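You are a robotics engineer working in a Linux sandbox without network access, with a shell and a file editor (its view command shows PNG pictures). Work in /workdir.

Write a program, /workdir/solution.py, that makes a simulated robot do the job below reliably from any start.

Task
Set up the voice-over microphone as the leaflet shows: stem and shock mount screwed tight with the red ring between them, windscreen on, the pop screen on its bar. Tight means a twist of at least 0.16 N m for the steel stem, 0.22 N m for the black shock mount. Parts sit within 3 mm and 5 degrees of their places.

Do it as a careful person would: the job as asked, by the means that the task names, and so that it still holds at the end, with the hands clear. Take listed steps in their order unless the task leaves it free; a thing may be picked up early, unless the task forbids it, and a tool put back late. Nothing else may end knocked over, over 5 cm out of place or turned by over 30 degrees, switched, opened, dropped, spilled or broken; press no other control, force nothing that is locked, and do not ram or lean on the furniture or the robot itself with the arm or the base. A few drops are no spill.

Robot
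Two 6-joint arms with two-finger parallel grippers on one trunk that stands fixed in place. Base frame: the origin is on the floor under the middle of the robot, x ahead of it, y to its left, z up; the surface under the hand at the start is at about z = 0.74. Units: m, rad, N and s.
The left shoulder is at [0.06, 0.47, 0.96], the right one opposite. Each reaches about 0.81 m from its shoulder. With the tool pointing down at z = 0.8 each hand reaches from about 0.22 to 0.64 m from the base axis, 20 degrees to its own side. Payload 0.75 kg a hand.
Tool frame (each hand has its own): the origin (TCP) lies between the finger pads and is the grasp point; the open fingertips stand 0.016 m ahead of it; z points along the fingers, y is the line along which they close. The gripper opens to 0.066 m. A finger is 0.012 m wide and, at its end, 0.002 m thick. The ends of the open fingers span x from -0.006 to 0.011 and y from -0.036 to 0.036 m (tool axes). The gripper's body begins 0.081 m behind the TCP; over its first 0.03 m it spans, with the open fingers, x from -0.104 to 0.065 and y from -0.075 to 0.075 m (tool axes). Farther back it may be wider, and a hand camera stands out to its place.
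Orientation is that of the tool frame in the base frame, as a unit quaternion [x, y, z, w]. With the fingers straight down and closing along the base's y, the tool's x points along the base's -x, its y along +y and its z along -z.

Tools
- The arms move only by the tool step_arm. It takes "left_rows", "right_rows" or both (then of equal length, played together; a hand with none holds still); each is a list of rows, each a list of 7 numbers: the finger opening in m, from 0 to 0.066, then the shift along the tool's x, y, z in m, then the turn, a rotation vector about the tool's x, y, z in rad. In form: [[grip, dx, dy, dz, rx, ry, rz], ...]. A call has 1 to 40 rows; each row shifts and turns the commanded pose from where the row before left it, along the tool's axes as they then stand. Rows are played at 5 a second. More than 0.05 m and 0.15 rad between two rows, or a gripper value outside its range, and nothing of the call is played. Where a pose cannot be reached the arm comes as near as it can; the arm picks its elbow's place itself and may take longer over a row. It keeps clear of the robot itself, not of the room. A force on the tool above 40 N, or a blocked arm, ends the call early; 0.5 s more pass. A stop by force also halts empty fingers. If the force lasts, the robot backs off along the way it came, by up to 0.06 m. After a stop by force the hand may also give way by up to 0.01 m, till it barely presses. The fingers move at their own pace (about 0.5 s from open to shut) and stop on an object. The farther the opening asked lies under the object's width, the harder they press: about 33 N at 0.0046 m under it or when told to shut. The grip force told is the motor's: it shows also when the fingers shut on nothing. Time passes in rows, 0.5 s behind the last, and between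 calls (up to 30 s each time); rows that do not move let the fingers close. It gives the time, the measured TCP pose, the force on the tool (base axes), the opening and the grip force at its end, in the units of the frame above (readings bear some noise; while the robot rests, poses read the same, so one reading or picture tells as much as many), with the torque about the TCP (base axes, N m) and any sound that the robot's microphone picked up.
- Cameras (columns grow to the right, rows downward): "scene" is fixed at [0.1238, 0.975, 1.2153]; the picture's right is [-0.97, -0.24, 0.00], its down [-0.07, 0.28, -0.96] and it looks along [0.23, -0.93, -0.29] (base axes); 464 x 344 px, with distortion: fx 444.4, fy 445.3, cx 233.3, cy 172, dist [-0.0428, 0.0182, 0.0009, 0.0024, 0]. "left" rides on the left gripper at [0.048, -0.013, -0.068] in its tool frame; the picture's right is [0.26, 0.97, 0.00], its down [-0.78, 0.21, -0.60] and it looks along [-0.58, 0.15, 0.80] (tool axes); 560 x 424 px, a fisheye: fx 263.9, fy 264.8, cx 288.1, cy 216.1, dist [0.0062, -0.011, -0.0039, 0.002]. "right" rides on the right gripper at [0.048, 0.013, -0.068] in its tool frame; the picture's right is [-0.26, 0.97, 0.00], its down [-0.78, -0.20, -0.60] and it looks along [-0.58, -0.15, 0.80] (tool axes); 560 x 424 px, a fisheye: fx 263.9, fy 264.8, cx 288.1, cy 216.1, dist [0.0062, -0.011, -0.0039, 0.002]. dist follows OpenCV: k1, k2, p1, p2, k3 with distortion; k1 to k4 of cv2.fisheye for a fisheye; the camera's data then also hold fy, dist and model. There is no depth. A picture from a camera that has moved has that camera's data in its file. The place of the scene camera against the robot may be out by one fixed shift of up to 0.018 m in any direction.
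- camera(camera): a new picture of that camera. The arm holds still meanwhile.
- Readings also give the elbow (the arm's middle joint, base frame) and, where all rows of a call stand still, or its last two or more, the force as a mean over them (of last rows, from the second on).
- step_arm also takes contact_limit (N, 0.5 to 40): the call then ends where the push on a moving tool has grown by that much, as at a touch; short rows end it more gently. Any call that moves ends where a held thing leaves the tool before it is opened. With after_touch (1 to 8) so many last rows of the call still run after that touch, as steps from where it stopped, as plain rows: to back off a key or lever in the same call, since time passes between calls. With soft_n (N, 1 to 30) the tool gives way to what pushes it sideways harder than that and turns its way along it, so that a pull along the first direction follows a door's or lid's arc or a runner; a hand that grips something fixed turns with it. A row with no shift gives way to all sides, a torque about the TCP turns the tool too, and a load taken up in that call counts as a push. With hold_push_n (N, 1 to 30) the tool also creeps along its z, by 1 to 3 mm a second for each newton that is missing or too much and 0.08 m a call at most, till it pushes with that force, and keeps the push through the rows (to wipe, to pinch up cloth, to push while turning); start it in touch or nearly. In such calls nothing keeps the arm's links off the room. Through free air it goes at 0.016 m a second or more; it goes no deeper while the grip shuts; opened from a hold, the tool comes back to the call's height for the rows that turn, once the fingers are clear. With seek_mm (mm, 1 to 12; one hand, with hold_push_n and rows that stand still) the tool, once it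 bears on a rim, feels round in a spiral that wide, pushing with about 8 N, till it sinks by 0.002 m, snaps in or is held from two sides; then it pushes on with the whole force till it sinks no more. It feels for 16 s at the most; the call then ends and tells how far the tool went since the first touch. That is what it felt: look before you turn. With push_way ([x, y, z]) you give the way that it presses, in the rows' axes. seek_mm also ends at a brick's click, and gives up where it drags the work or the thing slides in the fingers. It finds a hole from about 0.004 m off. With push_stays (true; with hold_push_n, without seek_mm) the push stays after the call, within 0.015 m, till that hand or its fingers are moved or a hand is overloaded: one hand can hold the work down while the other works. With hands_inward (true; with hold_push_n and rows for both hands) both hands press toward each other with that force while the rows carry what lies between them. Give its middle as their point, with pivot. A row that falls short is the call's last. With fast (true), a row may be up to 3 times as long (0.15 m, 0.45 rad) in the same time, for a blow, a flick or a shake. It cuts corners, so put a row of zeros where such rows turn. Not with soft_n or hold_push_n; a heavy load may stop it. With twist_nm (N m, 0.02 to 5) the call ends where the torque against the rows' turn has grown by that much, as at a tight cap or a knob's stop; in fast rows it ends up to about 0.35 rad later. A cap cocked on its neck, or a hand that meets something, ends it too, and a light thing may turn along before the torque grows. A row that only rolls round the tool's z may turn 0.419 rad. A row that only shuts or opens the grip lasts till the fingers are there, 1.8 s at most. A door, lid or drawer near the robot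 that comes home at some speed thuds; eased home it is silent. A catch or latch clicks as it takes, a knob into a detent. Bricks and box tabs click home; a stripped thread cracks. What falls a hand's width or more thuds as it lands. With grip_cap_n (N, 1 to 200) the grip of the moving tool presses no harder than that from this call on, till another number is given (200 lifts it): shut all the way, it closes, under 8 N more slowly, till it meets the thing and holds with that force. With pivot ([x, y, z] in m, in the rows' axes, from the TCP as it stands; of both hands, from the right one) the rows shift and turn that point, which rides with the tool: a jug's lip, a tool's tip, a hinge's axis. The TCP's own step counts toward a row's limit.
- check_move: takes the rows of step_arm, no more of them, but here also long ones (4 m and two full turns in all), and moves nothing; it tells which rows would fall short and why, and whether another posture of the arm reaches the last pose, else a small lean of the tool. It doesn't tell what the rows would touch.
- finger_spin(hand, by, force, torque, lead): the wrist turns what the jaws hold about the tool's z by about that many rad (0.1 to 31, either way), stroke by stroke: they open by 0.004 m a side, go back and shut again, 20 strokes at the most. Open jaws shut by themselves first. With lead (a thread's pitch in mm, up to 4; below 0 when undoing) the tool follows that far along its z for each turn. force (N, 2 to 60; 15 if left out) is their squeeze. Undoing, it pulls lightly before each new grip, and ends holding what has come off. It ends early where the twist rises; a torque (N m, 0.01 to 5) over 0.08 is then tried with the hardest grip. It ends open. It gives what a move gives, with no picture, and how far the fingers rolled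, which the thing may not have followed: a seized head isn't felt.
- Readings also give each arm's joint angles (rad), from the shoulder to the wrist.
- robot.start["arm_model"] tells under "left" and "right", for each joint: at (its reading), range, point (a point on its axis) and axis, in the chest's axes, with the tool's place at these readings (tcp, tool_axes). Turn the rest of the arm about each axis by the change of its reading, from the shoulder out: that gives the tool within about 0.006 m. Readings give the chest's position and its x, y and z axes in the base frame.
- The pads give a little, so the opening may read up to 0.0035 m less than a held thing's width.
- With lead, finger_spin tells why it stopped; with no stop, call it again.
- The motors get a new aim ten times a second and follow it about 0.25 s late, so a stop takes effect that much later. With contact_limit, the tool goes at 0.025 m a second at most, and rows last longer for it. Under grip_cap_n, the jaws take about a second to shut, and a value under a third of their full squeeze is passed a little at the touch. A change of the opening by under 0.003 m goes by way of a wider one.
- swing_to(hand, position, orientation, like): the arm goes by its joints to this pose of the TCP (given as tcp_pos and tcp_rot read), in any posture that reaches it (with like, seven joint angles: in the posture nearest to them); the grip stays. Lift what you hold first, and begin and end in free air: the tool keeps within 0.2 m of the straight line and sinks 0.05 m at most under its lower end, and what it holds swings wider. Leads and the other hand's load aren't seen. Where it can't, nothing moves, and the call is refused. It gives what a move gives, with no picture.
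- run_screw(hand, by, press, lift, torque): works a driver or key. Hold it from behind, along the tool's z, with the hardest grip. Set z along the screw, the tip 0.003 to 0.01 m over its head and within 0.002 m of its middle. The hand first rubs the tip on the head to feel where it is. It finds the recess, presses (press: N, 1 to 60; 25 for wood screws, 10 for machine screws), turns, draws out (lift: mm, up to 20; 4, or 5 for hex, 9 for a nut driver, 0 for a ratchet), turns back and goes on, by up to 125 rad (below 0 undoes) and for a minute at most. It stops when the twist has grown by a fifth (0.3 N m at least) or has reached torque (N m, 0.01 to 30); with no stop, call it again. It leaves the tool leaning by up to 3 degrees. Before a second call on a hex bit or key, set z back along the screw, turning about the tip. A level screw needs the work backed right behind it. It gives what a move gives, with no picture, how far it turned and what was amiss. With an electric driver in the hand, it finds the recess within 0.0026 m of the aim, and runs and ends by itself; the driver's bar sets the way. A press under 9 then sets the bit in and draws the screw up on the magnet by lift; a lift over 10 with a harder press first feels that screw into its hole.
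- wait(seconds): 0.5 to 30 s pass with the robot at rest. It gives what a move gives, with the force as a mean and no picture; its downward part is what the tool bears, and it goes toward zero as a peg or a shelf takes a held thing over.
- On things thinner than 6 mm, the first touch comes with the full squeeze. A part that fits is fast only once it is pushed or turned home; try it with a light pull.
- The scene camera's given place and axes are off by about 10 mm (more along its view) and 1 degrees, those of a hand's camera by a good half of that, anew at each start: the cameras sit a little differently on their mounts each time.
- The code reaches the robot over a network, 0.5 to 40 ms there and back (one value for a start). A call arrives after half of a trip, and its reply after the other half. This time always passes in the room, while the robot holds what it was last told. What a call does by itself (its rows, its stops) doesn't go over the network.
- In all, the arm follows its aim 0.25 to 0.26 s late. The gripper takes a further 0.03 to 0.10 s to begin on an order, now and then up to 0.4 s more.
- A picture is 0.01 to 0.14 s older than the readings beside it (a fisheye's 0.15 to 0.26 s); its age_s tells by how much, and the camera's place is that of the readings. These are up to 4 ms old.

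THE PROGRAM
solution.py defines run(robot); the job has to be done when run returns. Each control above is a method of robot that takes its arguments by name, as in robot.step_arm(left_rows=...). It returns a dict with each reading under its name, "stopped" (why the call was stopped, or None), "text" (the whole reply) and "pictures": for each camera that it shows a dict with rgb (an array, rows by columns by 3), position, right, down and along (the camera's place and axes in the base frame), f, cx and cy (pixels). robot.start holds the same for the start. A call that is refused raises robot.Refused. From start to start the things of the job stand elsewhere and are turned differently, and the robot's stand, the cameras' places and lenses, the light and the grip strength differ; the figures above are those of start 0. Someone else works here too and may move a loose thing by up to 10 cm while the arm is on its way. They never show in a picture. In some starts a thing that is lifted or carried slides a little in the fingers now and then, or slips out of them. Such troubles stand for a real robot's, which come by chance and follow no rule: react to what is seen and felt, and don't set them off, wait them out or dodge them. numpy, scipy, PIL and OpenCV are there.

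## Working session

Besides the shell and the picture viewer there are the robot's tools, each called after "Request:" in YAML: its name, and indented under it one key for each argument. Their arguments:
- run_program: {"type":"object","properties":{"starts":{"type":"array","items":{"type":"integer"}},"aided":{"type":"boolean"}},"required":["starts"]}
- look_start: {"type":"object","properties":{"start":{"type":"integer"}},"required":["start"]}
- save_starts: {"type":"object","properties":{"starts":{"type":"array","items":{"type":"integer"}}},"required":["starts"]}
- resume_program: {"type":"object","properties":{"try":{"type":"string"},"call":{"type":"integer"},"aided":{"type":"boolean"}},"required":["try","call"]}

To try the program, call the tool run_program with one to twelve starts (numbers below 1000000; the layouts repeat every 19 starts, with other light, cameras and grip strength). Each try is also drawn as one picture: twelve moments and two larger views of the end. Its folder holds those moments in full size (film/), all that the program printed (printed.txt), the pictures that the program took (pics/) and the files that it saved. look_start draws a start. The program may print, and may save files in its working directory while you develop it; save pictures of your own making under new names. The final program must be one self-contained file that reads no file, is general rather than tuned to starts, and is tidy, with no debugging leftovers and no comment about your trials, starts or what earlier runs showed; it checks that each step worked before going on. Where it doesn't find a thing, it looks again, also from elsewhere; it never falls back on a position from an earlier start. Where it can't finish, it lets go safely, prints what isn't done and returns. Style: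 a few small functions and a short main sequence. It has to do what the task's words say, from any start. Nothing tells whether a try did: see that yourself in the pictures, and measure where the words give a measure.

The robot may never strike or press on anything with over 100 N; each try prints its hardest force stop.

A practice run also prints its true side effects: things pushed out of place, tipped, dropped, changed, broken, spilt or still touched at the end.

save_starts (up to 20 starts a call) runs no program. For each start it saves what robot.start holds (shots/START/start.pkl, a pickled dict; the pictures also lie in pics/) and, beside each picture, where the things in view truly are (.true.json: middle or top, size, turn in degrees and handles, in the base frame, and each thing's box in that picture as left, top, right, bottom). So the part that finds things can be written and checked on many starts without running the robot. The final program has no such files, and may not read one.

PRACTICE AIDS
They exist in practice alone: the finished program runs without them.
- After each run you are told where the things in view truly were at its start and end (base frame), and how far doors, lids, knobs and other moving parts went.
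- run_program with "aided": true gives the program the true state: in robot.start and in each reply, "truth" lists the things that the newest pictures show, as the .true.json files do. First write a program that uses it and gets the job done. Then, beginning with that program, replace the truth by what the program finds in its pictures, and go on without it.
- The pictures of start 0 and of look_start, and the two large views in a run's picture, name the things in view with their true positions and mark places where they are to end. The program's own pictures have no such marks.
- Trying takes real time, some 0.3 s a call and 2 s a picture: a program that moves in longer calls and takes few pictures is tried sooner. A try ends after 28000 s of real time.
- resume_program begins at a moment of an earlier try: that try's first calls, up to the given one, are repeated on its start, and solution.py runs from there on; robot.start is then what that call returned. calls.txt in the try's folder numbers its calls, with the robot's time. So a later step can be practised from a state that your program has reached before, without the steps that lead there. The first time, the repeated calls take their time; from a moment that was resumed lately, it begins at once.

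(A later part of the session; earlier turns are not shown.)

```bash
cd /workdir && cat src/a_geom.py src/b_vision.py
```

```text
"""Assemble the voice-over microphone in the order of its leaflet.

All places are in the board's frame: its origin lies under the middle of the foot, on the
board's top. The hand cameras find that frame, and each part in it, by fitting the parts'
outlines to the edges in their pictures. Each fit also corrects the arm's readings.
"""
import contextlib
import functools
import itertools
from dataclasses import dataclass, replace

import cv2
import numpy as np
from scipy.spatial.transform import Rotation


class Failed(Exception):
    """A step did not work out."""


# ---------------------------------------------------------------- poses

def pose(R=np.eye(3), p=(0, 0, 0)):
    T = np.eye(4)
    T[:3, :3], T[:3, 3] = R, p
    return T


def shift(x=0.0, y=0.0, z=0.0):
    return pose(p=(x, y, z))


def turn(axis, angle):
    i, j = {"x": (1, 2), "y": (2, 0), "z": (0, 1)}[axis]
    T = np.eye(4)
    T[i, i] = T[j, j] = np.cos(angle)
    T[j, i], T[i, j] = np.sin(angle), -np.sin(angle)
    return T


def twist(v):
    return pose(cv2.Rodrigues(np.array(v[3:], float))[0], v[:3])


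def untwist(T):
    return np.r_[T[:3, 3], Rotation.from_matrix(T[:3, :3]).as_rotvec()]


def inv(T):
    return pose(T[:3, :3].T, -T[:3, :3].T @ T[:3, 3])


def at(T, points):
    """Points carried by a pose, or by each of a stack of poses."""
    return np.asarray(points) @ np.swapaxes(T[..., :3, :3], -1, -2) + T[..., None, :3, 3]


def length(v):
    return np.linalg.norm(v, axis=-1)


def unit(v):
    return v / (length(v)[..., None] + 1e-12)


def lean(T):
    """Degrees between a pose's z and the vertical."""
    return np.degrees(np.arccos(np.clip(T[2, 2], -1, 1)))


def grid(*axes):
    return np.array(list(itertools.product(*axes)))


# ---------------------------------------------------------------- shapes

def segment(a, b, gap):
    """Rows of point and direction along a straight edge."""
    a, b = np.array(a, float), np.array(b, float)
    n = max(2, int(length(b - a) / gap))
    return np.c_[a + np.outer((np.arange(n) + 0.7) / (n + 0.4), b - a), np.tile(unit(b - a), (n, 1))]


class Solid:
    """A block (two widths) or a rod (one) between two heights, given in mm.

    `marks` names the edges that show: t for top, b for bottom, s for sides. A hole has only
    its rim and hides nothing.
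    """

    def __init__(self, width, z0, z1, marks="tbs", T=np.eye(4), gap=2.0, hole=False):
        self.round = np.isscalar(width)
        self.lo = np.r_[-np.ones(2) * width / 2, z0] / 1000
        self.hi = np.r_[np.ones(2) * width / 2, z1] / 1000
        self.marks, self.T, self.gap, self.hole = marks, T, gap / 1000, hole

    def moved(self, T):
        other = object.__new__(Solid)
        other.__dict__.update(self.__dict__, T=T @ self.T)
        return other

    def edges(self, eye):
        eye, r = at(inv(self.T), eye)[0], self.hi[0]
        levels = [z for z, mark in ((self.lo[2], "b"), (self.hi[2], "t")) if mark in self.marks]
        if self.round:
            a = np.arange(0, 2 * np.pi, self.gap / r)
            c, s = np.cos(a), np.sin(a)
            rows = [np.c_[r * c, r * s, z + 0 * a, -s, c, 0 * a] for z in levels]
            a = np.arctan2(eye[1], eye[0]) + np.array([-1, 1]) * np.arccos(r / max(r, length(eye[:2])))
            corners = r * np.c_[np.cos(a), np.sin(a)]
        else:
            corners = self.hi[:2] * [[1, 1], [-1, 1], [-1, -1], [1, -1]]
            rows = [segment([*corners[i - 1], z], [*corners[i], z], self.gap) for z in levels for i in range(4)]
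        if "s" in self.marks:
            rows += [segment([*c, self.lo[2]], [*c, self.hi[2]], max(self.gap, (self.hi - self.lo)[2] / 18)) for c in corners]
        E = np.vstack(rows + [np.zeros((0, 6))])
        return np.c_[at(self.T, E[:, :3]), E[:, 3:] @ self.T[:3, :3].T]

    def hides(self, eye, points, grow):
        eye = at(inv(self.T), eye)[0]
        d = at(inv(self.T), points) - eye + 1e-12
        a, b = (self.lo - grow - eye) / d, (self.hi + grow - eye) / d
        enter, leave = np.minimum(a, b).max(1), np.maximum(a, b).min(1)
        if self.round:
            A, B = (d[:, :2] ** 2).sum(1), d[:, :2] @ eye[:2]
            root = np.sqrt(np.maximum(B * B - A * (eye[:2] @ eye[:2] - (self.hi[0] + grow) ** 2), 0))
            enter, leave = np.maximum(enter, (-B - root) / A), np.minimum(leave, (-B + root) / A)
        return (np.maximum(enter, 0) < np.minimum(leave, 1)) & (not self.hole)

    def distance(self, points):
        p = at(inv(self.T), points)
        d = np.maximum(self.lo - p, p - self.hi)
        if self.round:
            d = np.c_[length(p[:, :2]) - self.hi[0], d[:, 2]]
        return length(np.maximum(d, 0)) + np.minimum(d.max(1), 0)


def placed(shape, T):
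    return [solid.moved(T) for solid in shape]


def outline(solids, eye, blockers=()):
    """The edges of the solids that can be seen from the eye."""
    E = np.vstack([solid.edges(eye) for solid in solids])
    for group, grow in ((solids, -5e-5), (blockers, 1.5e-3)):
        for solid in group:
            E = E[~solid.hides(eye, E[:, :3], grow)]
    return E


STUD, SOCKET = shift(0.030), shift(-0.042)
MIC_HOLDER, BAR_HOLDER = shift(0.060, -0.115), shift(-0.070, -0.110)
BOARD = Solid((238.6, 499.6), -9, 0, "t", gap=6)
HOLDERS = [Solid((25.7, 31.7), 0, 21.5, T=BAR_HOLDER, gap=4), Solid(47.6, 0, 15.7, T=MIC_HOLDER, gap=4)]
FOOT = [Solid((139.4, 109.4), 0, 19.5, gap=3), Solid(8, 19.5, 30, "", STUD),
        Solid((17.4, 23.4), 19.5, 27.4, T=SOCKET), Solid((7.2, 13.1), 27, 27.5, "t", SOCKET, hole=True)]
LEAFLET = Solid((100, 1000), -20, 280, T=shift(0.135) @ turn("y", 0.26) @ shift(0.05))
ROBOT_STAND = Solid((380, 1400), 0, 830)


@dataclass(eq=False)
class Part:
    """A part of the kit. Its frame lies in the middle of its underside."""
    name: str
    shape: list
    colour: str
    widths: tuple           # between the fingers: one if it is round, else two
    height: float           # at which the fingers take it
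    seat: np.ndarray        # where it is to end
    depth: float            # how far it slides down to its seat
    thread: float = 0.0     # how much of that depth is screwed
    torque: float = 0.0     # at which its thread is tight
    knurl: float = 0.0      # the height at which the fingers turn it
    place: np.ndarray = None
    seated: bool = False

    @property
    def round(self):
        return len(self.widths) == 1

    @property
    def on_seat(self):
        if self.place is None:
            return False
        off = ((self.place - self.seat) @ shift(z=self.height))[:3, 3]
        return length(off[:2]) < 0.0025 and -0.0025 < off[2] < self.thread + 0.0025 and lean(self.place) < 3

    @property
    def solids(self):
        return [] if self.place is None else placed(self.shape, self.place)


def kit():
    """The parts in the leaflet's order."""
    disc = shift(z=0.070) @ turn("y", np.pi / 2)
    return [
        Part("stem", [Solid(24.8, 0, 60), Solid(7.6, 60, 80.5, "ts")],
             "wood", (0.025,), 0.036, STUD @ shift(z=0.020), 0.010, thread=0.0045, torque=0.16, knurl=0.055),
        Part("ring", [Solid(37.8, 0, 12), Solid(8.9, 11, 12.1, "t", hole=True)],
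             "red", (0.038,), 0.012, STUD @ shift(z=0.080), 0.021),
        Part("shock mount", [Solid(24.8, 0, 18, "bs"), Solid(40, 18, 42), Solid(59.8, 30, 42, gap=2.5),
                             Solid(32.7, 41, 42.1, "t", hole=True)],
             "dark", (0.060,), 0.040, STUD @ shift(z=0.092), 0.009, thread=0.0045, torque=0.22, knurl=0.04),
        Part("microphone", [Solid(31.9, 0, 88), Solid(31.7, 88, 125, "s"), Solid(26, 125, 130, "")],
             "any", (0.032,), 0.062, STUD @ shift(z=0.112), 0.022),
        Part("windscreen", [Solid(49.6, 0, 44, "bs"), Solid(44, 44, 53, ""), Solid(30, 53, 58, "")],
             "blue", (0.050,), 0.028, STUD @ shift(z=0.206), 0.036),
        Part("bar", [Solid((5.6, 11.6), 0, 149.7, gap=1)],
             "any", (0.006, 0.012), 0.082, SOCKET @ shift(z=0.006), 0.022),
        Part("pop screen", [Solid((15.4, 21.4), 0, 28, "bs"), Solid(87.7, -6, 6, T=disc, gap=3)],
             "dark", (0.016, 0.022), 0.020, SOCKET @ shift(z=0.138), 0.018)]


# ---------------------------------------------------------------- pictures

# One finger in the tool's frame, in mm from its pad: sharp edges, and slices (x0, x1, y0, y1, z).
FINGER_EDGES = np.array([[[-2.65, 0.0, 16.4], [-23.9, 5.87, -42.0]], [[-2.0, -0.2, 16.6], [7.2, 0.06, 17.2]],
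                         [[7.37, 2.64, 16.16], [16.39, 21.71, -28.47]]]) / 1000
FINGER_SLICES = np.array([[-3, 8, -0.5, 2.5, 17.5], [-21, 18, 4, 24, -33], [-26, 26, 5, 32, -45],
                          [-25, 25, 5, 35, -58], [-17, 22, 5, 45, -85]]) / 1000


class View:
    """One picture of a hand's fisheye camera."""

    def __init__(self, picture):
        rgb = picture["rgb"].astype(np.float32)
        self.rgb = rgb * np.float32(190 / max(np.percentile(rgb.mean(2), 95), 40))
        self.focal = np.array([picture["f"], picture["fy"]])
        self.centre = np.array([picture["cx"], picture["cy"]])
        self.dist = picture["dist"]
        axes = Rotation.from_matrix(np.c_[picture["right"], picture["down"], picture["along"]])
        self.told = pose(axes.as_matrix(), picture["position"])
        self.free = np.zeros(rgb.shape[:2], np.uint8)
        cv2.circle(self.free, tuple(int(c) for c in self.centre), int(1.03 * self.focal[0]), 1, -1)
        cv2.rectangle(self.free, (0, 0), (rgb.shape[1] - 1, rgb.shape[0] - 1), 0, 6)

    def project(self, X):
        r = np.hypot(X[..., 0], X[..., 1]) + 1e-12
        a = np.arctan2(r, X[..., 2])
        bent = a * np.polyval([*self.dist[::-1], 1], np.minimum(a, 1.25) ** 2)
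        return X[..., :2] * (bent / r)[..., None] * self.focal + self.centre

    def mask_fingers(self, mount, width):
        for side, i in itertools.product((1, -1), range(len(FINGER_SLICES) - 1)):
            corners = np.vstack([grid(s[:2], side * (s[2:4] + width / 2), s[4:]) for s in FINGER_SLICES[i:i + 2]])
            points = (corners[:, None] + corners).reshape(-1, 3) / 2
            hull = cv2.convexHull(self.project(at(inv(mount), points)).astype(np.int32))
            cv2.fillConvexPoly(self.free, hull, 0)
            cv2.polylines(self.free, [hull], True, 0, 5)

    def lookup(self, image, px):
        ij = np.clip(px + 0.5, 0, np.array(image.shape[1::-1]) - 1).astype(int)
        return image[ij[..., 1], ij[..., 0]]

    def trace(self, T, E):
        """Where edge points show in the picture, and the edge's normal there."""
        px = self.project(at(T, E[:, :3]))
        return px, unit(self.project(at(T, E[:, :3] + 1e-4 * E[:, 3:])) - px)[..., ::-1] * [1, -1]

    def steps(self, px, normal, span):
        """Offsets and weights of the clearest colour steps along each normal."""
        s = np.arange(-span - 1, span + 1.01, 0.5)
        profile = 0
        for along in (-1.2, 0, 1.2):
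            xy = (px + along * normal[:, ::-1] * [-1, 1])[:, None] + s[:, None] * normal[:, None]
            profile = profile + cv2.remap(self.rgb, xy.astype(np.float32), None, cv2.INTER_CUBIC) / 3
        change = profile[:, 2:] - profile[:, :-2]
        g = np.sqrt(change.mean(2) ** 2 + 4 * change.var(2))
        a, b, c = g[:, :-2], g[:, 1:-1], g[:, 2:]
        offset = s[2:-2] + np.clip(0.25 * (a - c) / np.minimum(a - 2 * b + c, -1e-6), -0.5, 0.5)
        strength = ((b >= a) & (b > c)) * np.maximum(b - 2.5, 0)
        best = np.argsort(-strength, axis=1)[:, :int(2 + span / 6)]
        return np.take_along_axis(offset, best, 1), np.take_along_axis(strength / (strength + 5), best, 1)

    @functools.lru_cache(maxsize=8)
    def tint(self, name):
        """How strongly each pixel has a kind of colour, from 0 to 1."""
        r, g, b = np.moveaxis(cv2.GaussianBlur(self.rgb, (0, 0), 0.8), 2, 0)
        total = r + g + b + 30
        value = {"wood": lambda: ((r - b) / total - 0.04) * 12, "red": lambda: ((r - g) / total - 0.12) * 8,
                 "blue": lambda: ((b - r) / total - 0.08) * 8, "dark": lambda: (360 - total) / 160,
                 "any": lambda: np.log(total / 40) / 3}[name]()
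        return np.clip(value, 0, 1)


def scan(view, image, E, poses, width, full):
    """For each candidate pose, the share of the edges across which the image changes by `full`."""
    scores = []
    for chunk in np.array_split(poses, 1 + len(poses) * len(E) // 200000):
        px, normal = view.trace(chunk, E)
        change = abs(view.lookup(image, px + width * normal) - view.lookup(image, px - width * normal))
        seen = view.lookup(view.free, px)
        scores.append((np.minimum(change / full, 1) * seen).sum(1) / (seen.sum(1) + 0.25 * len(E) + 1))
    return np.concatenate(scores)


class Fit:
    """Lays an outline on a picture's edges.

    The outline's pose in the camera is `guess @ twist(spread @ u)`, with u held near zero by
    a unit normal prior. `edges(eye)` gives the outline as seen from a point. `share` tells how
    much of it lies on edges in the end, and `info` how firmly the picture fixes u.
    """
    NOISE = 1.0

    def __init__(self, view, edges, guess, spread):
        self.view, self.edges, self.guess, self.spread = view, edges, guess, spread
        self.u = np.zeros(spread.shape[1])
        self.share, self.score, self.count, self.info = 0.0, 0.0, 0, np.zeros((len(self.u),) * 2)
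        for width in (1.0, 0.25, 0, 0):
            self.improve(width)
        self.change = twist(spread @ self.u)

    def improve(self, width):
        view, k = self.view, len(self.u)
        T = self.guess @ twist(self.spread @ self.u)
        E = self.edges(inv(T)[:3, 3])
        E = E[view.lookup(view.free, view.project(at(T, E[:, :3]))) > 0]
        if len(E) < 16:
            return
        px, normal = view.trace(T, E)
        nudged = np.array([self.guess @ twist(self.spread @ (self.u + 1e-3 * e)) for e in np.eye(k)])
        J = ((view.project(at(nudged, E[:, :3])) - px) * normal).sum(2).T * 1e3
        span = np.clip(np.ceil(2.5 * width * np.percentile(length(J), 90)), 2, 36)
        offsets, weights = view.steps(px, normal, span)
        du = np.random.default_rng(0).normal(size=(80 if span > 3 else 1, k)) * width
        du[0] = 0
        for scale in np.geomspace(max(span / 4, 1), 0.6, 9):
            moved = du @ J.T
            fits = weights / (1 + ((offsets - moved[..., None]) / scale) ** 2) ** 1.5
            w = fits.max(2)
            aim = offsets[np.arange(len(E)), fits.argmax(2)]
            info = (w[:, None] * J.T) @ J / self.NOISE ** 2
            du = np.linalg.solve(info + np.eye(k), ((w * aim) @ J / self.NOISE ** 2 - self.u)[..., None])[..., 0]
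        scores = w.sum(1) - 0.5 * length(self.u + du) ** 2
        best = scores.argmax()
        self.u, self.info, self.score, self.count = self.u + du[best], info[best], scores[best], len(E)
        near = np.maximum(0.0005 * view.focal[0] / length(at(T, E[:, :3])), 1.1)
        self.share = np.mean(((abs(offsets - moved[best, :, None]) < near[:, None]) & (weights > 0.2)).any(1))


def pooled(fits):
    """The change of pose that several fits with one guess and one spread agree on."""
    prior = np.eye(len(fits[0].u))
    u = np.linalg.solve(prior + sum(f.info for f in fits), sum((f.info + prior) @ f.u for f in fits))
    return twist(fits[0].spread @ u)


def finger_outline(width):
    return np.vstack([segment(*((edge + [0, width / 2, 0]) * [1, side, 1]), 0.0012)
                      for edge in FINGER_EDGES for side in (1, -1)])


def find_mount(views, widths, told):
    """The camera's true pose on the hand, from where the fingers show in its pictures."""
    across, along = np.linspace(-0.015, 0.015, 25), np.linspace(-0.027, 0.027, 28)
    poses = np.array([shift(*v) @ inv(told) for v in grid(across, across, along)])
    score = sum(scan(view, view.tint("dark"), finger_outline(width)[::3], poses, 4, 0.5)
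                for view, width in zip(views, widths))
    guess, spread = poses[score.argmax()], np.diag([0.002] * 3 + [0.012] * 3)
    fits = [Fit(view, lambda eye, w=width: finger_outline(w), guess, spread) for view, width in zip(views, widths)]
    fits = [fit for fit in fits if fit.share > 0.55]
    if not fits:
        raise Failed("the fingers are not recognised in the hand's camera")
    return inv(guess @ pooled(fits))
```

```bash
cd /workdir && cat src/c_arm.py src/d_bench.py
```

```text
# ---------------------------------------------------------------- arms

OPEN = 0.066
PAD, PINCH = shift(0.003, 0, 0.010), shift(0.005, 0, 0.015)
UPPER, CRANK, FORE, HAND = 0.3, 0.05955, 0.3, 0.1998
BOARD_TOP = 0.749


class Chain:
    """The six joints of one arm."""

    def __init__(self, start, side):
        self.sign = start["arm_model"][side]["axis"][0][2]
        self.shoulder = np.add(start["chest position"], start["arm_model"][side]["point"][1])

    def links(self, q):
        steps = [shift(*self.shoulder) @ turn("z", self.sign * q[0]), turn("y", q[1]),
                 shift(CRANK, 0, UPPER) @ turn("y", q[2]), shift(z=FORE) @ turn("z", self.sign * q[3]),
                 turn("y", q[4]), shift(z=HAND) @ turn("z", self.sign * q[5])]
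        return list(itertools.accumulate(steps, np.matmul))

    def forward(self, q):
        return self.links(q)[-1]

    def inverse(self, T):
        w, upper = T[:3, 3] - HAND * T[:3, 2] - self.shoulder, np.hypot(UPPER, CRANK)
        d = min(length(w), upper + FORE - 1e-4)
        heading, pitch = np.arctan2(w[1], w[0]), np.arctan2(length(w[:2]), w[2])
        a = pitch - np.arccos((upper ** 2 + d * d - FORE ** 2) / (2 * upper * d)) - np.arctan2(CRANK, UPPER)
        b = pitch + np.arccos((FORE ** 2 + d * d - upper ** 2) / (2 * FORE * d))
        M = (turn("z", heading) @ turn("y", b)).T @ T
        return np.array([self.sign * heading, a, b - a, self.sign * np.arctan2(M[1, 2], M[0, 2]),
                         np.arccos(np.clip(M[2, 2], -1, 1)), self.sign * np.arctan2(M[2, 1], -M[2, 0])])


def loads(q):
    """How strongly the arm's weight bears on shoulder, elbow and wrist."""
    upper, fore, hand = np.sin([q[1] + 0.2, q[1] + q[2], q[1] + q[2] + q[4] * np.cos(q[3])])
    return np.array([upper + fore / 2, fore + hand / 3, hand])


class Calibration:
    """A Kalman filter for where the fingers truly are against the foot at given joint readings.

    Its state: the board's place and heading (4), the foot's shift on it (3), joint offsets (6),
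    the sag of three joints (3), the fingers' offset on the wrist (6), and a remainder (6) that
    holds only near the last picture's place.
    """
    SPREAD = np.r_[0.03, 0.03, 0.004, 0.05, 0.0005, 0.0005, 0.004, [0.02] * 3, [0.05] * 3, [0.006] * 3,
                   0.001, 0.001, 0.002, [0.007] * 3, [0.0007] * 3, [0.002] * 3]

    def __init__(self, chain, x, y, heading):
        self.chain, self.last = chain, np.zeros(6)
        self.state = np.r_[x, y, BOARD_TOP, heading, np.zeros(24)]
        self.cov = np.diag(self.SPREAD ** 2)

    def terms(self, q, s):
        foot = shift(*s[:3]) @ turn("z", s[3]) @ shift(*s[4:6]) @ turn("z", s[6])
        return foot, s[7:13] + np.insert(s[13:16] * loads(q), [0, 2, 3], 0), twist(s[16:22] + s[22:])

    @property
    def base(self):
        """The robot's base frame as seen from the foot."""
        return inv(self.terms(self.last, self.state)[0])

    def tool(self, q, state=None):
        foot, offsets, fingers = self.terms(q, self.state if state is None else state)
        return inv(foot) @ self.chain.forward(q + offsets) @ fingers

    def joints(self, T):
        foot, offsets, fingers = self.terms(self.last, self.state)
        q = self.chain.inverse(foot @ T @ inv(fingers))
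        return q - self.terms(q - offsets, self.state)[1]

    def doubt_foot(self):
        """Allows for the foot, and the board under it, having been nudged."""
        self.cov[:7, :7] += np.diag(np.r_[0.0002, 0.0002, 0, 0.0005, self.SPREAD[4:7]] ** 2)

    def arrive(self, q):
        keep = np.exp(-0.02 - length((q - self.last) * [4, 4, 3, 1, 1, 1]))
        fade = np.r_[np.ones(22), np.full(6, keep)]
        self.state, self.last = self.state * fade, q
        self.cov = self.cov * np.outer(fade, fade) + np.diag(self.SPREAD ** 2 * (1 - fade ** 2))

    def correct(self, mount, view, edges, on_foot):
        """Fits outlines that stand on the foot or on the board, and learns from it if they fit."""
        used = np.r_[np.ones(4), np.full(3, on_foot), np.ones(21)]
        camera, *nudged = (self.tool(self.last, used * (self.state + 1e-5 * e)) @ mount for e in np.eye(29, 28, -1))
        A, fit = np.array([untwist(camera @ inv(T)) for T in nudged]).T * 1e5, None
        for doubt in (0, 2, 6):
            wider = self.cov + np.diag((doubt * self.SPREAD * np.repeat([0.05, 1, 0.1, 1], [4, 3, 15, 6])) ** 2)
            trial = Fit(view, edges, inv(camera), np.linalg.cholesky(A @ wider @ A.T))
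            if not fit or trial.share > fit.share + 0.1:
                fit, cov = trial, wider
            if fit.share > 0.85 or fit.count < 60:
                break
        if fit.share > 0.7:
            gain = cov @ A.T @ np.linalg.inv(fit.spread).T
            self.state = self.state + gain @ fit.u
            self.cov = cov - gain @ (np.eye(6) - np.linalg.inv(np.eye(6) + fit.info)) @ gain.T
        return fit


def between(A, B, step, angle):
    """Evenly spaced poses on the straight way from A to B, without A."""
    d = untwist(inv(A) @ B)
    n = int(max(length(d[:3]) / step, length(d[3:]) / angle)) + 1
    return [A @ twist(d * (i + 1) / n) for i in range(n)]


class Hand:
    """One arm with its gripper and camera. It may carry a `load`, whose pose in the tool is `hold`."""

    def __init__(self, robot, side):
        self.robot, self.side, self.chain = robot, side, Chain(robot.start, side)
        self.outward = np.sign(self.chain.shoulder[1])
        self.read(robot.start)
        self.aim, self.grip, self.way = self.reading, OPEN, np.zeros(6)
        self.mount = inv(self.reading) @ View(robot.start["pictures"][side]).told
        self.calibration = Calibration(self.chain, 0, 0, 0)
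        self.load = self.hold = self.origin = self.goal = None

    def read(self, reply):
        side = self.side
        self.reply, self.width = reply, reply[side + "_width"]
        self.reading = pose(Rotation.from_quat(reply[side + "_tcp_rot"]).as_matrix(), reply[side + "_tcp_pos"])
        self.q = self.chain.inverse(self.reading)

    @property
    def tool(self):
        return self.calibration.tool(self.q)

    def swing(self, aim):
        turned = Rotation.from_matrix(aim[:3, :3]).as_quat()
        self.read(self.robot.swing_to(hand=self.side, position=aim[:3, 3].tolist(), orientation=turned.tolist()))
        self.aim = aim

    def play(self, aims):
        """Sends the commanded pose through these poses of the base frame."""
        aims = [T for A, B in zip([self.aim] + aims, aims) for T in between(A, B, 0.048, 0.145)]
        for i in range(0, len(aims), 40):
            part = [self.aim] + aims[i:i + 40]
            rows = [[self.grip, *untwist(inv(A) @ B).tolist()] for A, B in zip(part, part[1:])]
            self.read(self.robot.step_arm(**{self.side + "_rows": rows}))
            self.aim = self.reading if self.reply["stopped"] or "commanded pose" in self.reply["text"] else part[-1]
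            if self.load and not self.holds(self.load):
                part, self.load = self.load, None
                part.place = None
                raise Failed(f"the {part.name} has slipped out of the fingers")
            if self.reply["stopped"]:
                raise Failed(f"the {self.side} arm has stopped: {self.reply['stopped']}")

    def lead(self, q):
        """How far the joints' commands must lie beyond q, against their sag and their friction."""
        shoulder, elbow, wrist = loads(q)
        sag = np.array([0, 4 + 13 * shoulder, 2 + 8 * elbow + 5 * wrist, 0, 2 * wrist, 0])
        friction = np.array([2.7, 2 + 11.3 * shoulder, 8.3, 3.5, 4, 3.3])
        return (self.way * friction - sag) / 1000

    def move(self, *poses, step=0.025, angle=0.11, learn=0.0, onward=False):
        """Moves straight through the poses, and learns a share of what the joints then lack.

        The way begins where the hand is or, if it goes `onward`, where it was last sent.
        """
        start, self.goal = self.goal if onward else self.tool, poses[-1]
        aims, q = [], self.calibration.joints(start)
        for T in [T for A, B in zip((start,) + poses, poses) for T in between(A, B, step, angle)]:
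            last, q = q, self.calibration.joints(T)
            self.way = np.clip(self.way + (q - last) / 0.0005, -1, 1)
            aims.append(self.chain.forward(q + self.lead(q)))
        self.play(aims)
        if learn:
            learn = max(learn, 1 - 0.0012 / (length((self.tool - poses[-1])[:3, 3]) + 1e-6))
            self.aim = self.chain.forward(q + self.lead(q) + learn * (self.q - q))

    def set_grip(self, width):
        self.grip = min(width, OPEN)
        self.play([self.aim])

    def holds(self, part):
        return min(part.widths) - 0.004 - 0.002 * part.round < self.width < max(part.widths) + 0.003

    def shut(self, part):
        self.set_grip(0)
        if not self.holds(part):
            raise Failed(f"the fingers have missed the {part.name}")

    def picture(self):
        self.read(self.robot.wait(seconds=0.5))
        return View(self.robot.camera(camera=self.side)["pictures"][self.side])


# ---------------------------------------------------------------- what is where

def stance(heading, tilt):
    """The tool pointing down, then leant forward by `tilt` toward `heading` (degrees)."""
    return turn("z", np.radians(heading)) @ turn("y", np.radians(180 - tilt))


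def find_board(hand, view):
    """The board's rough place and heading in the base frame."""
    guesses = grid(np.arange(0.26, 0.64, 0.008), np.arange(-0.26, 0.2, 0.008), np.radians(np.arange(-18, 19, 3)))
    camera = inv(hand.reading @ hand.mount)
    poses = np.array([camera @ shift(x, y, BOARD_TOP) @ turn("z", a) for x, y, a in guesses])
    E = outline([BOARD, FOOT[0]], np.array([0, 0, 1.0]))[::5]
    return guesses[scan(view, view.tint("wood"), E, poses, 9, 0.7).argmax()]


class Bench:
    """The two hands and what they know about the parts."""

    def __init__(self, robot):
        self.hands = [Hand(robot, "left"), Hand(robot, "right")]
        self.parts, self.random = kit(), np.random.default_rng(0)

    def solids(self, *without):
        return FOOT + HOLDERS + [s for part in self.parts if part not in without for s in part.solids]

    def doubt_foot(self):
        for hand in self.hands:
            hand.calibration.doubt_foot()

    def look(self, hand):
        """Takes a picture, places the hand by the firm things in it, and the load in the hand."""
        view, load = hand.picture(), hand.load
        view.mask_fingers(hand.mount, hand.width)
        if load:
            load.place = hand.tool @ hand.hold
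        firm = FOOT + [s for part in self.parts if part.seated and part.thread for s in part.solids]
        rest = [s for part in self.parts if not (part.seated and part.thread) for s in part.solids]
        correct = hand.calibration.correct
        hand.calibration.arrive(hand.q)
        foot = correct(hand.mount, view, lambda eye: outline(firm, eye, HOLDERS + rest), True)
        board = correct(hand.mount, view, lambda eye: outline([BOARD] + HOLDERS, eye, firm + rest), False)
        if foot.count > 100 and foot.share < 0.5:
            raise Failed("the foot is not seen where it should be")
        view.camera, view.sure = hand.tool @ hand.mount, max(foot.share, board.share) > 0.7
        if load:
            hand.hold = self.find_hold(view, hand)
            load.place = hand.tool @ hand.hold
        return view

    def find_hold(self, view, hand):
        """The load's pose in the fingers, in which it may have crept, slid or swung."""
        spreads = ([0.3, 0.3, 0.3, 4, 7, 4], [3, 0.4, 3, 12, 70, 12], [8, 0.5, 8, 30, 250, 30])
        fits = [self.fit(view, hand.load, hand.tool @ hand.hold, np.array(spread) / 1000, hand.tool @ PINCH)
                for spread in spreads]
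        dbg('  fit hold', [(round(f.score, 1), mm(f.place)) for f in fits])
        best = fits[0]
        for fit in fits[1:]:
            if fit.share > 0.6 and fit.score > best.score + 5:
                best = fit
        return inv(hand.tool) @ best.place

    def confirm(self, hand, part, doubt):
        """Makes sure that a loose part still stands where it was seen, and places it more exactly."""
        fit = self.fit(self.look(hand), part, part.place, [doubt, doubt, 0.0002, 0, 0, 0 if part.round else 10 * doubt])
        if fit.share < 0.55:
            raise Failed(f"the {part.name} is no longer where it was")
        part.place = fit.place

    def fit(self, view, part, place, spread, frame=None):
        """Fits a part near a place, from which it may be off by `spread` in the axes of `frame`."""
        frame = place if frame is None else frame
        shape, others = placed(part.shape, inv(frame) @ place), placed(self.solids(part), inv(frame))
        fit = Fit(view, lambda eye: outline(shape, eye, others), inv(view.camera) @ frame,
                  np.diag(spread)[:, np.array(spread) > 0])
        fit.place = frame @ fit.change @ inv(frame) @ place
        return fit


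def floor(spots):
    """The height of what lies under these spots: foot, board or table."""
    heights = np.full(len(spots), BOARD.lo[2])
    for solid in (BOARD, FOOT[0]):
        heights[(abs(spots) < solid.hi[:2]).all(1)] = solid.hi[2]
    return heights


def likely_places(bench, views, part, rests):
    """The free places on and beside the board at which the views look most like the part."""
    places, scores = [], []
    for corner, rest in itertools.product(grid(np.arange(-0.2, 0.12, 0.08), np.arange(-0.32, 0.33, 0.08)), rests):
        spots = corner + grid(*[np.arange(20) * 0.004] * 2)
        spots = np.c_[spots, floor(spots)]
        poses = np.tile(rest, (len(spots), 1, 1))
        poses[:, :3, 3] += spots
        score = 0
        for view in views:
            E = outline(part.shape, at(inv(poses[210]), view.camera[:3, 3])[0])
            score += scan(view, view.tint(part.colour), E[::1 + len(E) // 40], inv(view.camera) @ poses, 3, 0.5)
        room = np.min([solid.distance(spots + [0, 0, 0.012]) for solid in bench.solids(part)], axis=0)
        places.append(poses)
        scores.append(score * (room > 0.011))
    places, scores = np.concatenate(places), np.concatenate(scores)
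    for _ in range(16):
        best = places[scores.argmax()]
        scores[length(places[:, :3, 3] - best[:3, 3]) < 0.018] = 0
        yield best


def match(bench, views, part, place, spread):
    """Fits a part to all views near a place; gives the share of its outline that they bear out, and its place."""
    for scale in (1, 0.4, 0.15):
        fits = [bench.fit(view, part, place, scale * np.array(spread)) for view in views]
        share = sum(fit.share * fit.count for fit in fits) / (sum(fit.count for fit in fits) + 15)
        if share < 0.45:
            break
        place = place @ pooled([fit for fit in fits if fit.share > share - 0.15])
    dbg('match', part.name, round(share, 2), mm(place), [f'{fit.share:.2f}/{fit.count}' for fit in fits])
    return share, place


def locate(bench, views, part):
    """A part's place in the views: where it last was, in a holder, or anywhere else. None if it is not seen."""
    spin = 0 if part.round else 0.1
    upright, free = [0.004, 0.004, 0, 0, 0, spin], [0.004, 0.004, 0.004, 0.04, 0.04, spin]
    known = [] if part.place is None else [(part.place, free if part.place[2, 3] > 0.004 else upright)]
    known += [(holder, upright) for name, holder in (("microphone", MIC_HOLDER), ("bar", BAR_HOLDER)) if name == part.name]
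    rests = [turn("z", a) for a in ([0] if part.round else np.radians(np.arange(-75, 91, 15)))]
    others = ((place, upright) for place in likely_places(bench, views, part, rests))
    best = (0.6, None)
    for place, spread in itertools.chain(known, others):
        best = max(best, match(bench, views, part, place, spread), key=lambda found: found[0])
        if best[0] > SURE:
            break
    return best[1]


SURE = 0.78
```

```bash
cd /workdir && cat src/e_plan.py src/f_skills.py src/z_main.py
```

```text
# ---------------------------------------------------------------- ways

# The gripper behind its fingers, as balls (x, y, z, radius) in the tool's frame.
BODY = np.array([[55, 13, -78, 20], [55, -13, -78, 20], [-85, 0, -117, 32], [-45, 0, -125, 25],
                 *([0, y, -97, 23] for y in range(-54, 55, 18)), *([0, 0, z, 40] for z in range(-210, -129, 27))]) / 1000
HEADINGS, TILTS = range(-135, 136, 15), range(0, 61, 10)


def fingers(width):
    """Both fingers as balls."""
    balls = []
    for z in np.r_[0.015, 0.010, 0.004, np.arange(-0.004, -0.08, -0.011)]:
        x0, x1, y0, y1 = (np.interp(-z, -FINGER_SLICES[:, 4], c) for c in FINGER_SLICES.T[:4])
        r, y = (y1 - y0) / 2, (y0 + y1 + width) / 2
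        balls.append(grid(np.linspace(x0 + r, x1 - r, 3), [y, -y], [z], [r]))
    return np.vstack(balls)


def clearance(poses, balls, solids):
    points, radii = at(np.array(poses), balls[:, :3]).reshape(-1, 3), np.tile(balls[:, 3], len(poses))
    return min((solid.distance(points) - radii).min() for solid in solids)


def squeeze(room, wanted):
    """A cost that is nil with the wanted room and grows steeply toward none."""
    return np.sum(np.maximum(wanted / np.maximum(room, wanted / 1000) - 1, 0))


def strain(hand, T):
    """How near a pose brings the arm to being stretched, to a straight wrist or to a joint's end."""
    q = hand.calibration.joints(T)
    return squeeze(np.r_[q[2] - 0.5, 3 - q[2], 2.95 - abs(q[[3, 5]]), q[4] - 0.12, 2.15 - q[4]], 0.4) + abs(q[5]) / 4


def crowding(bench, hand, poses, width, part):
    """How near the hand comes to things in these poses, where it is to handle a part."""
    others = bench.solids(part) + [LEAFLET, ROBOT_STAND.moved(hand.calibration.base)]
    return (squeeze(clearance(poses, BODY, others + part.solids + [BOARD]), 0.02)
            + squeeze(clearance(poses, fingers(width), others), 0.008))


def grasp(part, heading, tilt, height=None):
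    """The tool's pose in a part's frame."""
    return shift(z=height or part.height) @ stance(heading, tilt) @ inv(PAD)


def opening(part):
    return min(np.mean(part.widths) + 0.02, OPEN)


def behind(T):
    """The pose from which the open hand goes in to a grasp, and to which it withdraws."""
    return shift(z=0.015) @ T @ shift(z=-0.025)


def grasp_cost(bench, hand, part, place, heading, tilt):
    T = place @ grasp(part, heading, tilt)
    cost = max(strain(hand, T), strain(hand, shift(z=0.07) @ T)) + tilt / 60
    if cost < 100:
        known, part.place = part.place, place
        cost += crowding(bench, hand, [T] + [shift(z=0.025 * i) @ behind(T) for i in range(7)], opening(part), part)
        part.place = known
    return cost


def plan_grasp(bench, part):
    """The hand for a part, its tilt, and its headings on the part where it lies and on its seat."""
    options = []
    for hand, tilt in itertools.product(bench.hands, TILTS):
        headings = HEADINGS if part.round else (-90, 90) if part.name == "pop screen" else (-90, 0, 90)
        take, put = ({h: grasp_cost(bench, hand, part, place, h, tilt) for h in headings}
                     for place in (part.place, part.seat))
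        options += [(take[a] + put[b] + abs(a - b) / 200, hand, tilt, a, b)
                    for a in headings for b in headings if part.round or a == b]
    cost, *plan = min(options, key=lambda option: option[0])
    dbg('plan', part.name, round(cost, 2), plan[0].side, plan[1:])
    if cost > 100:
        raise Failed(f"no hand can get at the {part.name}")
    return plan


def travel(bench, hand, goal):
    """Goes up, across at the least height that is clear, and down to the goal."""
    start, balls = hand.tool, np.vstack([BODY, fingers(hand.width)])
    if hand.load:
        corners = np.vstack([s.edges(np.ones(3))[::4, :3] for s in placed(hand.load.shape, hand.hold)])
        balls = np.vstack([balls, np.c_[corners, np.zeros(len(corners))]])
    solids, ways = bench.solids(hand.load) + [BOARD, LEAFLET], []
    for level in min(start[2, 3], goal[2, 3]) + np.arange(0, 0.36, 0.02):
        A, B = (shift(z=max(level - T[2, 3], 0)) @ T for T in (start, goal))
        a, b = hand.calibration.joints(A), hand.calibration.joints(B)
        n = int(max(length((B - A)[:3, 3]) / 0.024, abs(b - a).max() / 0.1)) + 2
        way = [pose(hand.calibration.tool(q)[:3, :3], p)
               for q, p in zip(np.linspace(a, b, n), np.linspace(A[:3, 3], B[:3, 3], n))]
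        cost = squeeze(clearance(way, balls, solids), 0.025) + max(strain(hand, T) for T in way) / 20
        ways.append((cost + 3 * level, way))
        if cost == 0:
            break
    cost, way = min(ways, key=lambda option: option[0])
    dbg('travel', hand.side, round(cost, 2), mm(way[0])[:3], mm(way[-1])[:3], mm(goal)[:3])
    if cost > 10:
        raise Failed(f"the {hand.side} hand's way is blocked")
    hand.move(*way, goal, learn=0.4)


# ---------------------------------------------------------------- skills

def resting(hand):
    """Where a hand waits, in the base frame."""
    return shift(0.36, 0.45 * hand.outward, 1.08) @ stance(-15 * hand.outward, 0)


def parked(hand):
    return length((hand.reading - resting(hand))[:3, 3]) < 0.06


def park(bench, hand):
    if not parked(hand):
        travel(bench, hand, hand.calibration.base @ resting(hand))


def bring(bench, hand, goal):
    """Sends the other hand aside and this one to the goal."""
    park(bench, next(other for other in bench.hands if other is not hand))
    travel(bench, hand, goal)


def wake(bench, hand):
    """Finds a hand's camera on its fingers, and the board under the hand."""
    hand.move(shift(0.38, 0.14 * hand.outward - 0.04, 0.28) @ stance(-25 * hand.outward, -5), learn=0.3)
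    views, widths = [], []
    for width in (0.045, OPEN):
        hand.set_grip(width)
        views.append(hand.picture())
        widths.append(hand.width)
    hand.mount = find_mount(views, widths, hand.mount)
    views[1].mask_fingers(hand.mount, hand.width)
    hand.calibration = Calibration(hand.chain, *find_board(hand, views[1]))
    if not bench.look(hand).sure:
        raise Failed("the parts board is not found")


def viewpoint(bench, hand, x, y, heading, tilt):
    """A free pose within easy reach, near the wanted one, from which a hand looks at a spot."""
    options = []
    for swing, more, height in itertools.product((-30, 0, 30), (0, 10, 20, 30), (0.22, 0.28, 0.34)):
        T = shift(x, y) @ stance(heading + swing, tilt + more) @ shift(z=-height / np.cos(np.radians(tilt + more)))
        room = clearance([T], np.vstack([BODY, fingers(OPEN)]), bench.solids() + [LEAFLET])
        options.append((strain(hand, T) + squeeze(room, 0.04) + abs(swing) / 60 + more / 30 + 8 * height, T))
    return min(options, key=lambda option: option[0])[1]


def survey(bench):
    """Looks over the board from several sides, each time from others, and finds all parts that are not fitted yet."""
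    views = []
    for hand in bench.hands:
        hand.grip = OPEN
        for sight in ([-0.05, 0.14, -10, 0], [0.03, 0.16, 25, 10], [-0.03, 0.1, -70, 20]):
            x, y, heading, tilt = sight + bench.random.uniform(-1, 1, 4) * [0.02, 0.03, 15, 0]
            bring(bench, hand, viewpoint(bench, hand, x, y * hand.outward, heading * hand.outward, tilt))
            views.append(bench.look(hand))
    for part in bench.parts[::-1]:
        if not part.seated:
            part.place = locate(bench, views, part)
            dbg('found', part.name, None if part.place is None else mm(part.place), truth(None, part.name))


def home_in(hand, via, goal, tolerance, tip=np.eye(4), tries=6):
    """Repeats the same short way to the goal until the tip comes to rest within the tolerance."""
    for _ in range(tries):
        hand.move(via, goal, step=0.007, learn=0.55)
        miss = ((hand.tool - goal) @ tip)[:3, 3]
        dbg('home', (miss * 1e3).round(1), np.degrees(untwist(hand.tool @ inv(goal))[3:]).round(1))
        if length(miss * [1, 1, 0.6]) < tolerance:
            return True
    return False


def pick(bench, hand, part, heading, tilt):
    hold = grasp(part, heading, tilt)
    hand.grip = opening(part)
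    bring(bench, hand, shift(z=0.03) @ behind(part.place @ hold))
    bench.confirm(hand, part, 0.004)
    hand.move(behind(part.place @ hold), step=0.007)
    bench.confirm(hand, part, 0.001)
    for _ in range(4):
        arrived = home_in(hand, behind(part.place @ hold), part.place @ hold, 0.0015, tries=1)
        bench.confirm(hand, part, 0.001)
        if arrived:
            break
    st(hand, 'at', part)
    hand.shut(part)
    hand.load, hand.hold, hand.origin = part, inv(hand.tool) @ part.place, part.place
    bench.look(hand); st(hand, 'shut', part)
    hand.move(shift(z=0.04) @ hand.tool, step=0.006, learn=0.7)
    bench.look(hand); st(hand, 'lifted', part)


def over(hand, heading, rise, aside=(0, 0), cant=(0, 0)):
    """The tool's pose that holds its load so far above its seat, upright or with its top canted aside."""
    T = inv(hand.hold)
    spin = np.radians(heading) - np.arctan2(-T[0, 1], T[1, 1]) if hand.load.round else 0
    return hand.load.seat @ twist([*aside, rise, -cant[1], cant[0], 0]) @ turn("z", spin) @ T


def rise(hand):
    return (hand.tool @ hand.hold)[2, 3] - hand.load.seat[2, 3]


def enter(hand, heading, aside):
    """Lowers the load on its seat's mouth and slides it lightly about; True if it sank in.

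    A part with square edges is canted, so that one corner finds the opening first.
    """
    part, way = hand.load, np.array([1, -hand.outward])
    if part.round:
        cant, slide = (0, 0), [0.0003 * max(i - 2, 0) * np.array([np.cos(i), np.sin(i)]) for i in range(14)]
    else:
        cant, end = (0.07 * way, 0.0035) if part.name == "bar" else (-0.1 * way, 0.009)
        slide = way * np.vstack([np.linspace([-0.0025, -0.004], [end, end], 9), [0, 0]])
    home_in(hand, *(over(hand, heading, part.depth + z, aside + slide[0], cant) for z in (0.02, 0.004)), 0.0015, hand.hold, 3)
    for spot in slide:
        hand.move(over(hand, heading, min(rise(hand), part.depth + 0.001) - 0.0035, aside + spot, cant), step=0.0025)
        dbg('  slide', mm(inv(part.seat) @ shift(z=-part.depth) @ hand.tool @ hand.hold)[:3], hand.reply[hand.side + '_force'])
        if rise(hand) < part.depth - (0.003 if part.thread else 0.004):
            return True
    return False


def feed(hand, heading):
    """Lowers the load step by step until it bears."""
    reach = 0.004
    while reach < 0.007 and rise(hand) > -0.006:
        before = rise(hand)
        hand.move(over(hand, heading, before - reach), step=0.003, angle=0.03)
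        dbg('  feed', mm(inv(hand.load.seat) @ hand.tool @ hand.hold)[:3], hand.reply[hand.side + '_force'])
        reach = 0.004 if rise(hand) < before - 0.0015 else reach + 0.002


def settle(hand, heading):
    """Takes the push off a load that bears, and brings it back to the middle of its seat's play."""
    bottom = rise(hand)
    if not hand.load.thread:
        home_in(hand, over(hand, heading, bottom + 0.006), over(hand, heading, bottom + 0.0005), 0.0012, hand.hold, 4)


def insert(bench, hand, heading):
    part = hand.load
    bring(bench, hand, over(hand, heading, part.depth + 0.025))
    for aside in np.array([[0, 0], [0, 0], [-2, 0], [2, 0], [0, -2], [0, 2], [0, 0]]) / 1000:
        bench.look(hand); st(hand, 'over', part)
        if enter(hand, heading, aside):
            feed(hand, heading)
            bench.look(hand); st(hand, 'fed', part)
            if rise(hand) < part.thread + 0.003:
                return settle(hand, heading)
        hand.move(shift(z=part.depth + 0.025 - rise(hand)) @ hand.tool, step=0.005, learn=0.5)
    raise Failed(f"the {part.name} does not go into its seat")


def release(hand, width):
    hand.load = None
    hand.move(hand.tool)
    hand.set_grip(width)
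    hand.move(behind(hand.tool), step=0.008)


def put_back(bench, hand):
    """Sets a hand's load down where it was taken from."""
    part = hand.load
    hand.load = replace(part, seat=hand.origin)
    heading = np.degrees(np.arctan2(-hand.tool[0, 1], hand.tool[1, 1]))
    part.place = None
    travel(bench, hand, over(hand, heading, part.depth + 0.025))
    enter(hand, heading, np.zeros(2))
    feed(hand, heading)
    part.place = hand.origin


def clear_hands(bench):
    """Lets go and takes both hands back to where they wait, as far as that works."""
    for hand in sorted(bench.hands, key=parked):
        with contextlib.suppress(Failed):
            if hand.load:
                put_back(bench, hand)
        with contextlib.suppress(Failed):
            if not parked(hand):
                release(hand, max(hand.grip, hand.width + 0.02 * (hand.grip == 0)))
                hand.move(shift(z=max(0.2 - hand.tool[2, 3], 0)) @ hand.tool, learn=0.5)
        with contextlib.suppress(Failed):
            park(bench, hand)


def inspect(bench, hand, part):
    """Makes sure that a part that was let go stands on its seat, and gives its height above it."""
    guess = shift(z=np.clip(part.place[2, 3] - part.seat[2, 3], 0, part.thread)) @ part.seat
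    play = 0.0003 if part.thread else 0.001
    fit = bench.fit(bench.look(hand), part, guess, [play, play, 0.0015, 8 * play, 8 * play, 0 if part.round else 0.02])
    part.place = fit.place
    st(hand, 'gap', part)
    if fit.share < 0.55 or not part.on_seat:
        raise Failed(f"the {part.name} is not seen on its seat")
    return part.place[2, 3] - part.seat[2, 3]


def plan_strokes(bench, part):
    """The hand that screws a part down, and the poses of its clockwise stroke."""
    options = []
    for hand, tilt in itertools.product(bench.hands, TILTS):
        poses = [part.seat @ grasp(part, heading, tilt, part.knurl) for heading in HEADINGS]
        costs = [strain(hand, T) + crowding(bench, hand, [T, behind(T)], opening(part), part) for T in poses]
        options += [(max(costs[i:j + 1]) + tilt / 60 + 8 / (j - i), hand, poses[i:j + 1][::-1])
                    for j in range(len(costs)) for i in range(max(j - 10, 0), j)]
    cost, hand, arc = min(options, key=lambda option: option[0])
    dbg('strokes', round(cost, 2), hand.side, len(arc), 180 - lean(arc[0]), mm(arc[0]))
    return hand, arc


def torque(hand, part):
    """The torque on the hand about a part's axis."""
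    lever = (hand.tool - part.seat)[:3, 3]
    return (hand.reply[hand.side + "_wrist_torque"] + np.cross(lever, hand.reply[hand.side + "_force"]))[2]


def feel_stroke(hand, part, arc):
    """Turns along the arc in small steps and yields the torque after each."""
    for T in [T for A, B in zip(arc, arc[1:]) for T in between(A, B, 1, 0.07)]:
        hand.move(T, onward=True)
        yield torque(hand, part)


def snug(hand, part, arc, idle):
    """Turns until the part resists with its torque for a long way or with far more; False if it does not."""
    felt = [0] * 10
    for twisted, friction in zip(feel_stroke(hand, part, arc), idle):
        felt.append(twisted - friction)
        dbg('  snug', round(felt[-1], 2), truth(hand, part.name))
        if felt[-1] > 0.45 or np.mean(felt[-10:]) > part.torque:
            return True
    return False


def tighten(bench, part):
    """Screws a part down stroke by stroke, until it lies on its seat and has proved tight twice."""
    hand, arc = plan_strokes(bench, part)
    hand.grip = opening(part)
    bring(bench, hand, behind(arc[0]))
    left, firm = inspect(bench, hand, part), 0
    hand.move(shift(z=left) @ arc[0], step=0.007, learn=0.4)
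    idle = list(feel_stroke(hand, part, [shift(z=left) @ T for T in arc]))
    for _ in range(40):
        way = [shift(z=max(left, 0)) @ T for T in arc]
        reached = np.argmin([length(untwist(inv(T) @ hand.tool)) for T in way])
        hand.move(*way[reached::-1], step=0.007, angle=0.14, learn=0.4)
        dbg('miss', ((hand.tool - way[0])[:3, 3] * 1e3).round(1))
        if length((hand.tool - way[0])[:3, 3]) > 0.0025:
            home_in(hand, way[1], way[0], 0.002)
        hand.shut(part)
        if left > 0.001:
            hand.move(*way[1:], angle=0.14)
        else:
            firm = firm + 1 if snug(hand, part, way, idle) else 0
            dbg('firm', firm, truth(hand, 'stem'), truth(hand, 'foot'))
        hand.move(hand.tool)
        hand.set_grip(opening(part))
        bench.doubt_foot()
        left = inspect(bench, hand, part)
        if firm == 2:
            return hand.move(behind(hand.tool), step=0.008)
    raise Failed(f"the {part.name} does not come tight")


# ---------------------------------------------------------------- the job

def assemble(bench, part):
    """Fits one part. After any trouble it clears the hands, looks again and starts over."""
    for attempt in range(6):
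        try:
            if attempt or any(other.place is None for other in bench.parts):
                survey(bench)
            if part.place is None:
                raise Failed(f"the {part.name} is not found")
            if not part.on_seat:
                hand, tilt, take, put = plan_grasp(bench, part)
                pick(bench, hand, part, take, tilt)
                insert(bench, hand, put)
                release(hand, opening(part))
                bench.doubt_foot()
                inspect(bench, hand, part)
            if part.thread:
                tighten(bench, part)
            part.place, part.seated = part.seat, True
            return print(f"The {part.name} is fitted.")
        except Failed as trouble:
            dbg('FAILED', trouble)
            print(f"Trouble: {trouble}.")
            clear_hands(bench)
    raise Failed(f"the {part.name} could not be fitted")


def run(robot):
    bench = Bench(robot)
    try:
        for hand in bench.hands:
            hand.swing(resting(hand))
        for hand in bench.hands:
            wake(bench, hand)
            park(bench, hand)
        for part in bench.parts:
            assemble(bench, part)
    except (Failed, robot.Refused) as trouble:
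        print(f"Giving up: {trouble}.")
    clear_hands(bench)
    missing = [part.name for part in bench.parts if not part.seated]
    print("Not done: " + ", ".join(missing) + "." if missing else "The microphone is set up.")
```

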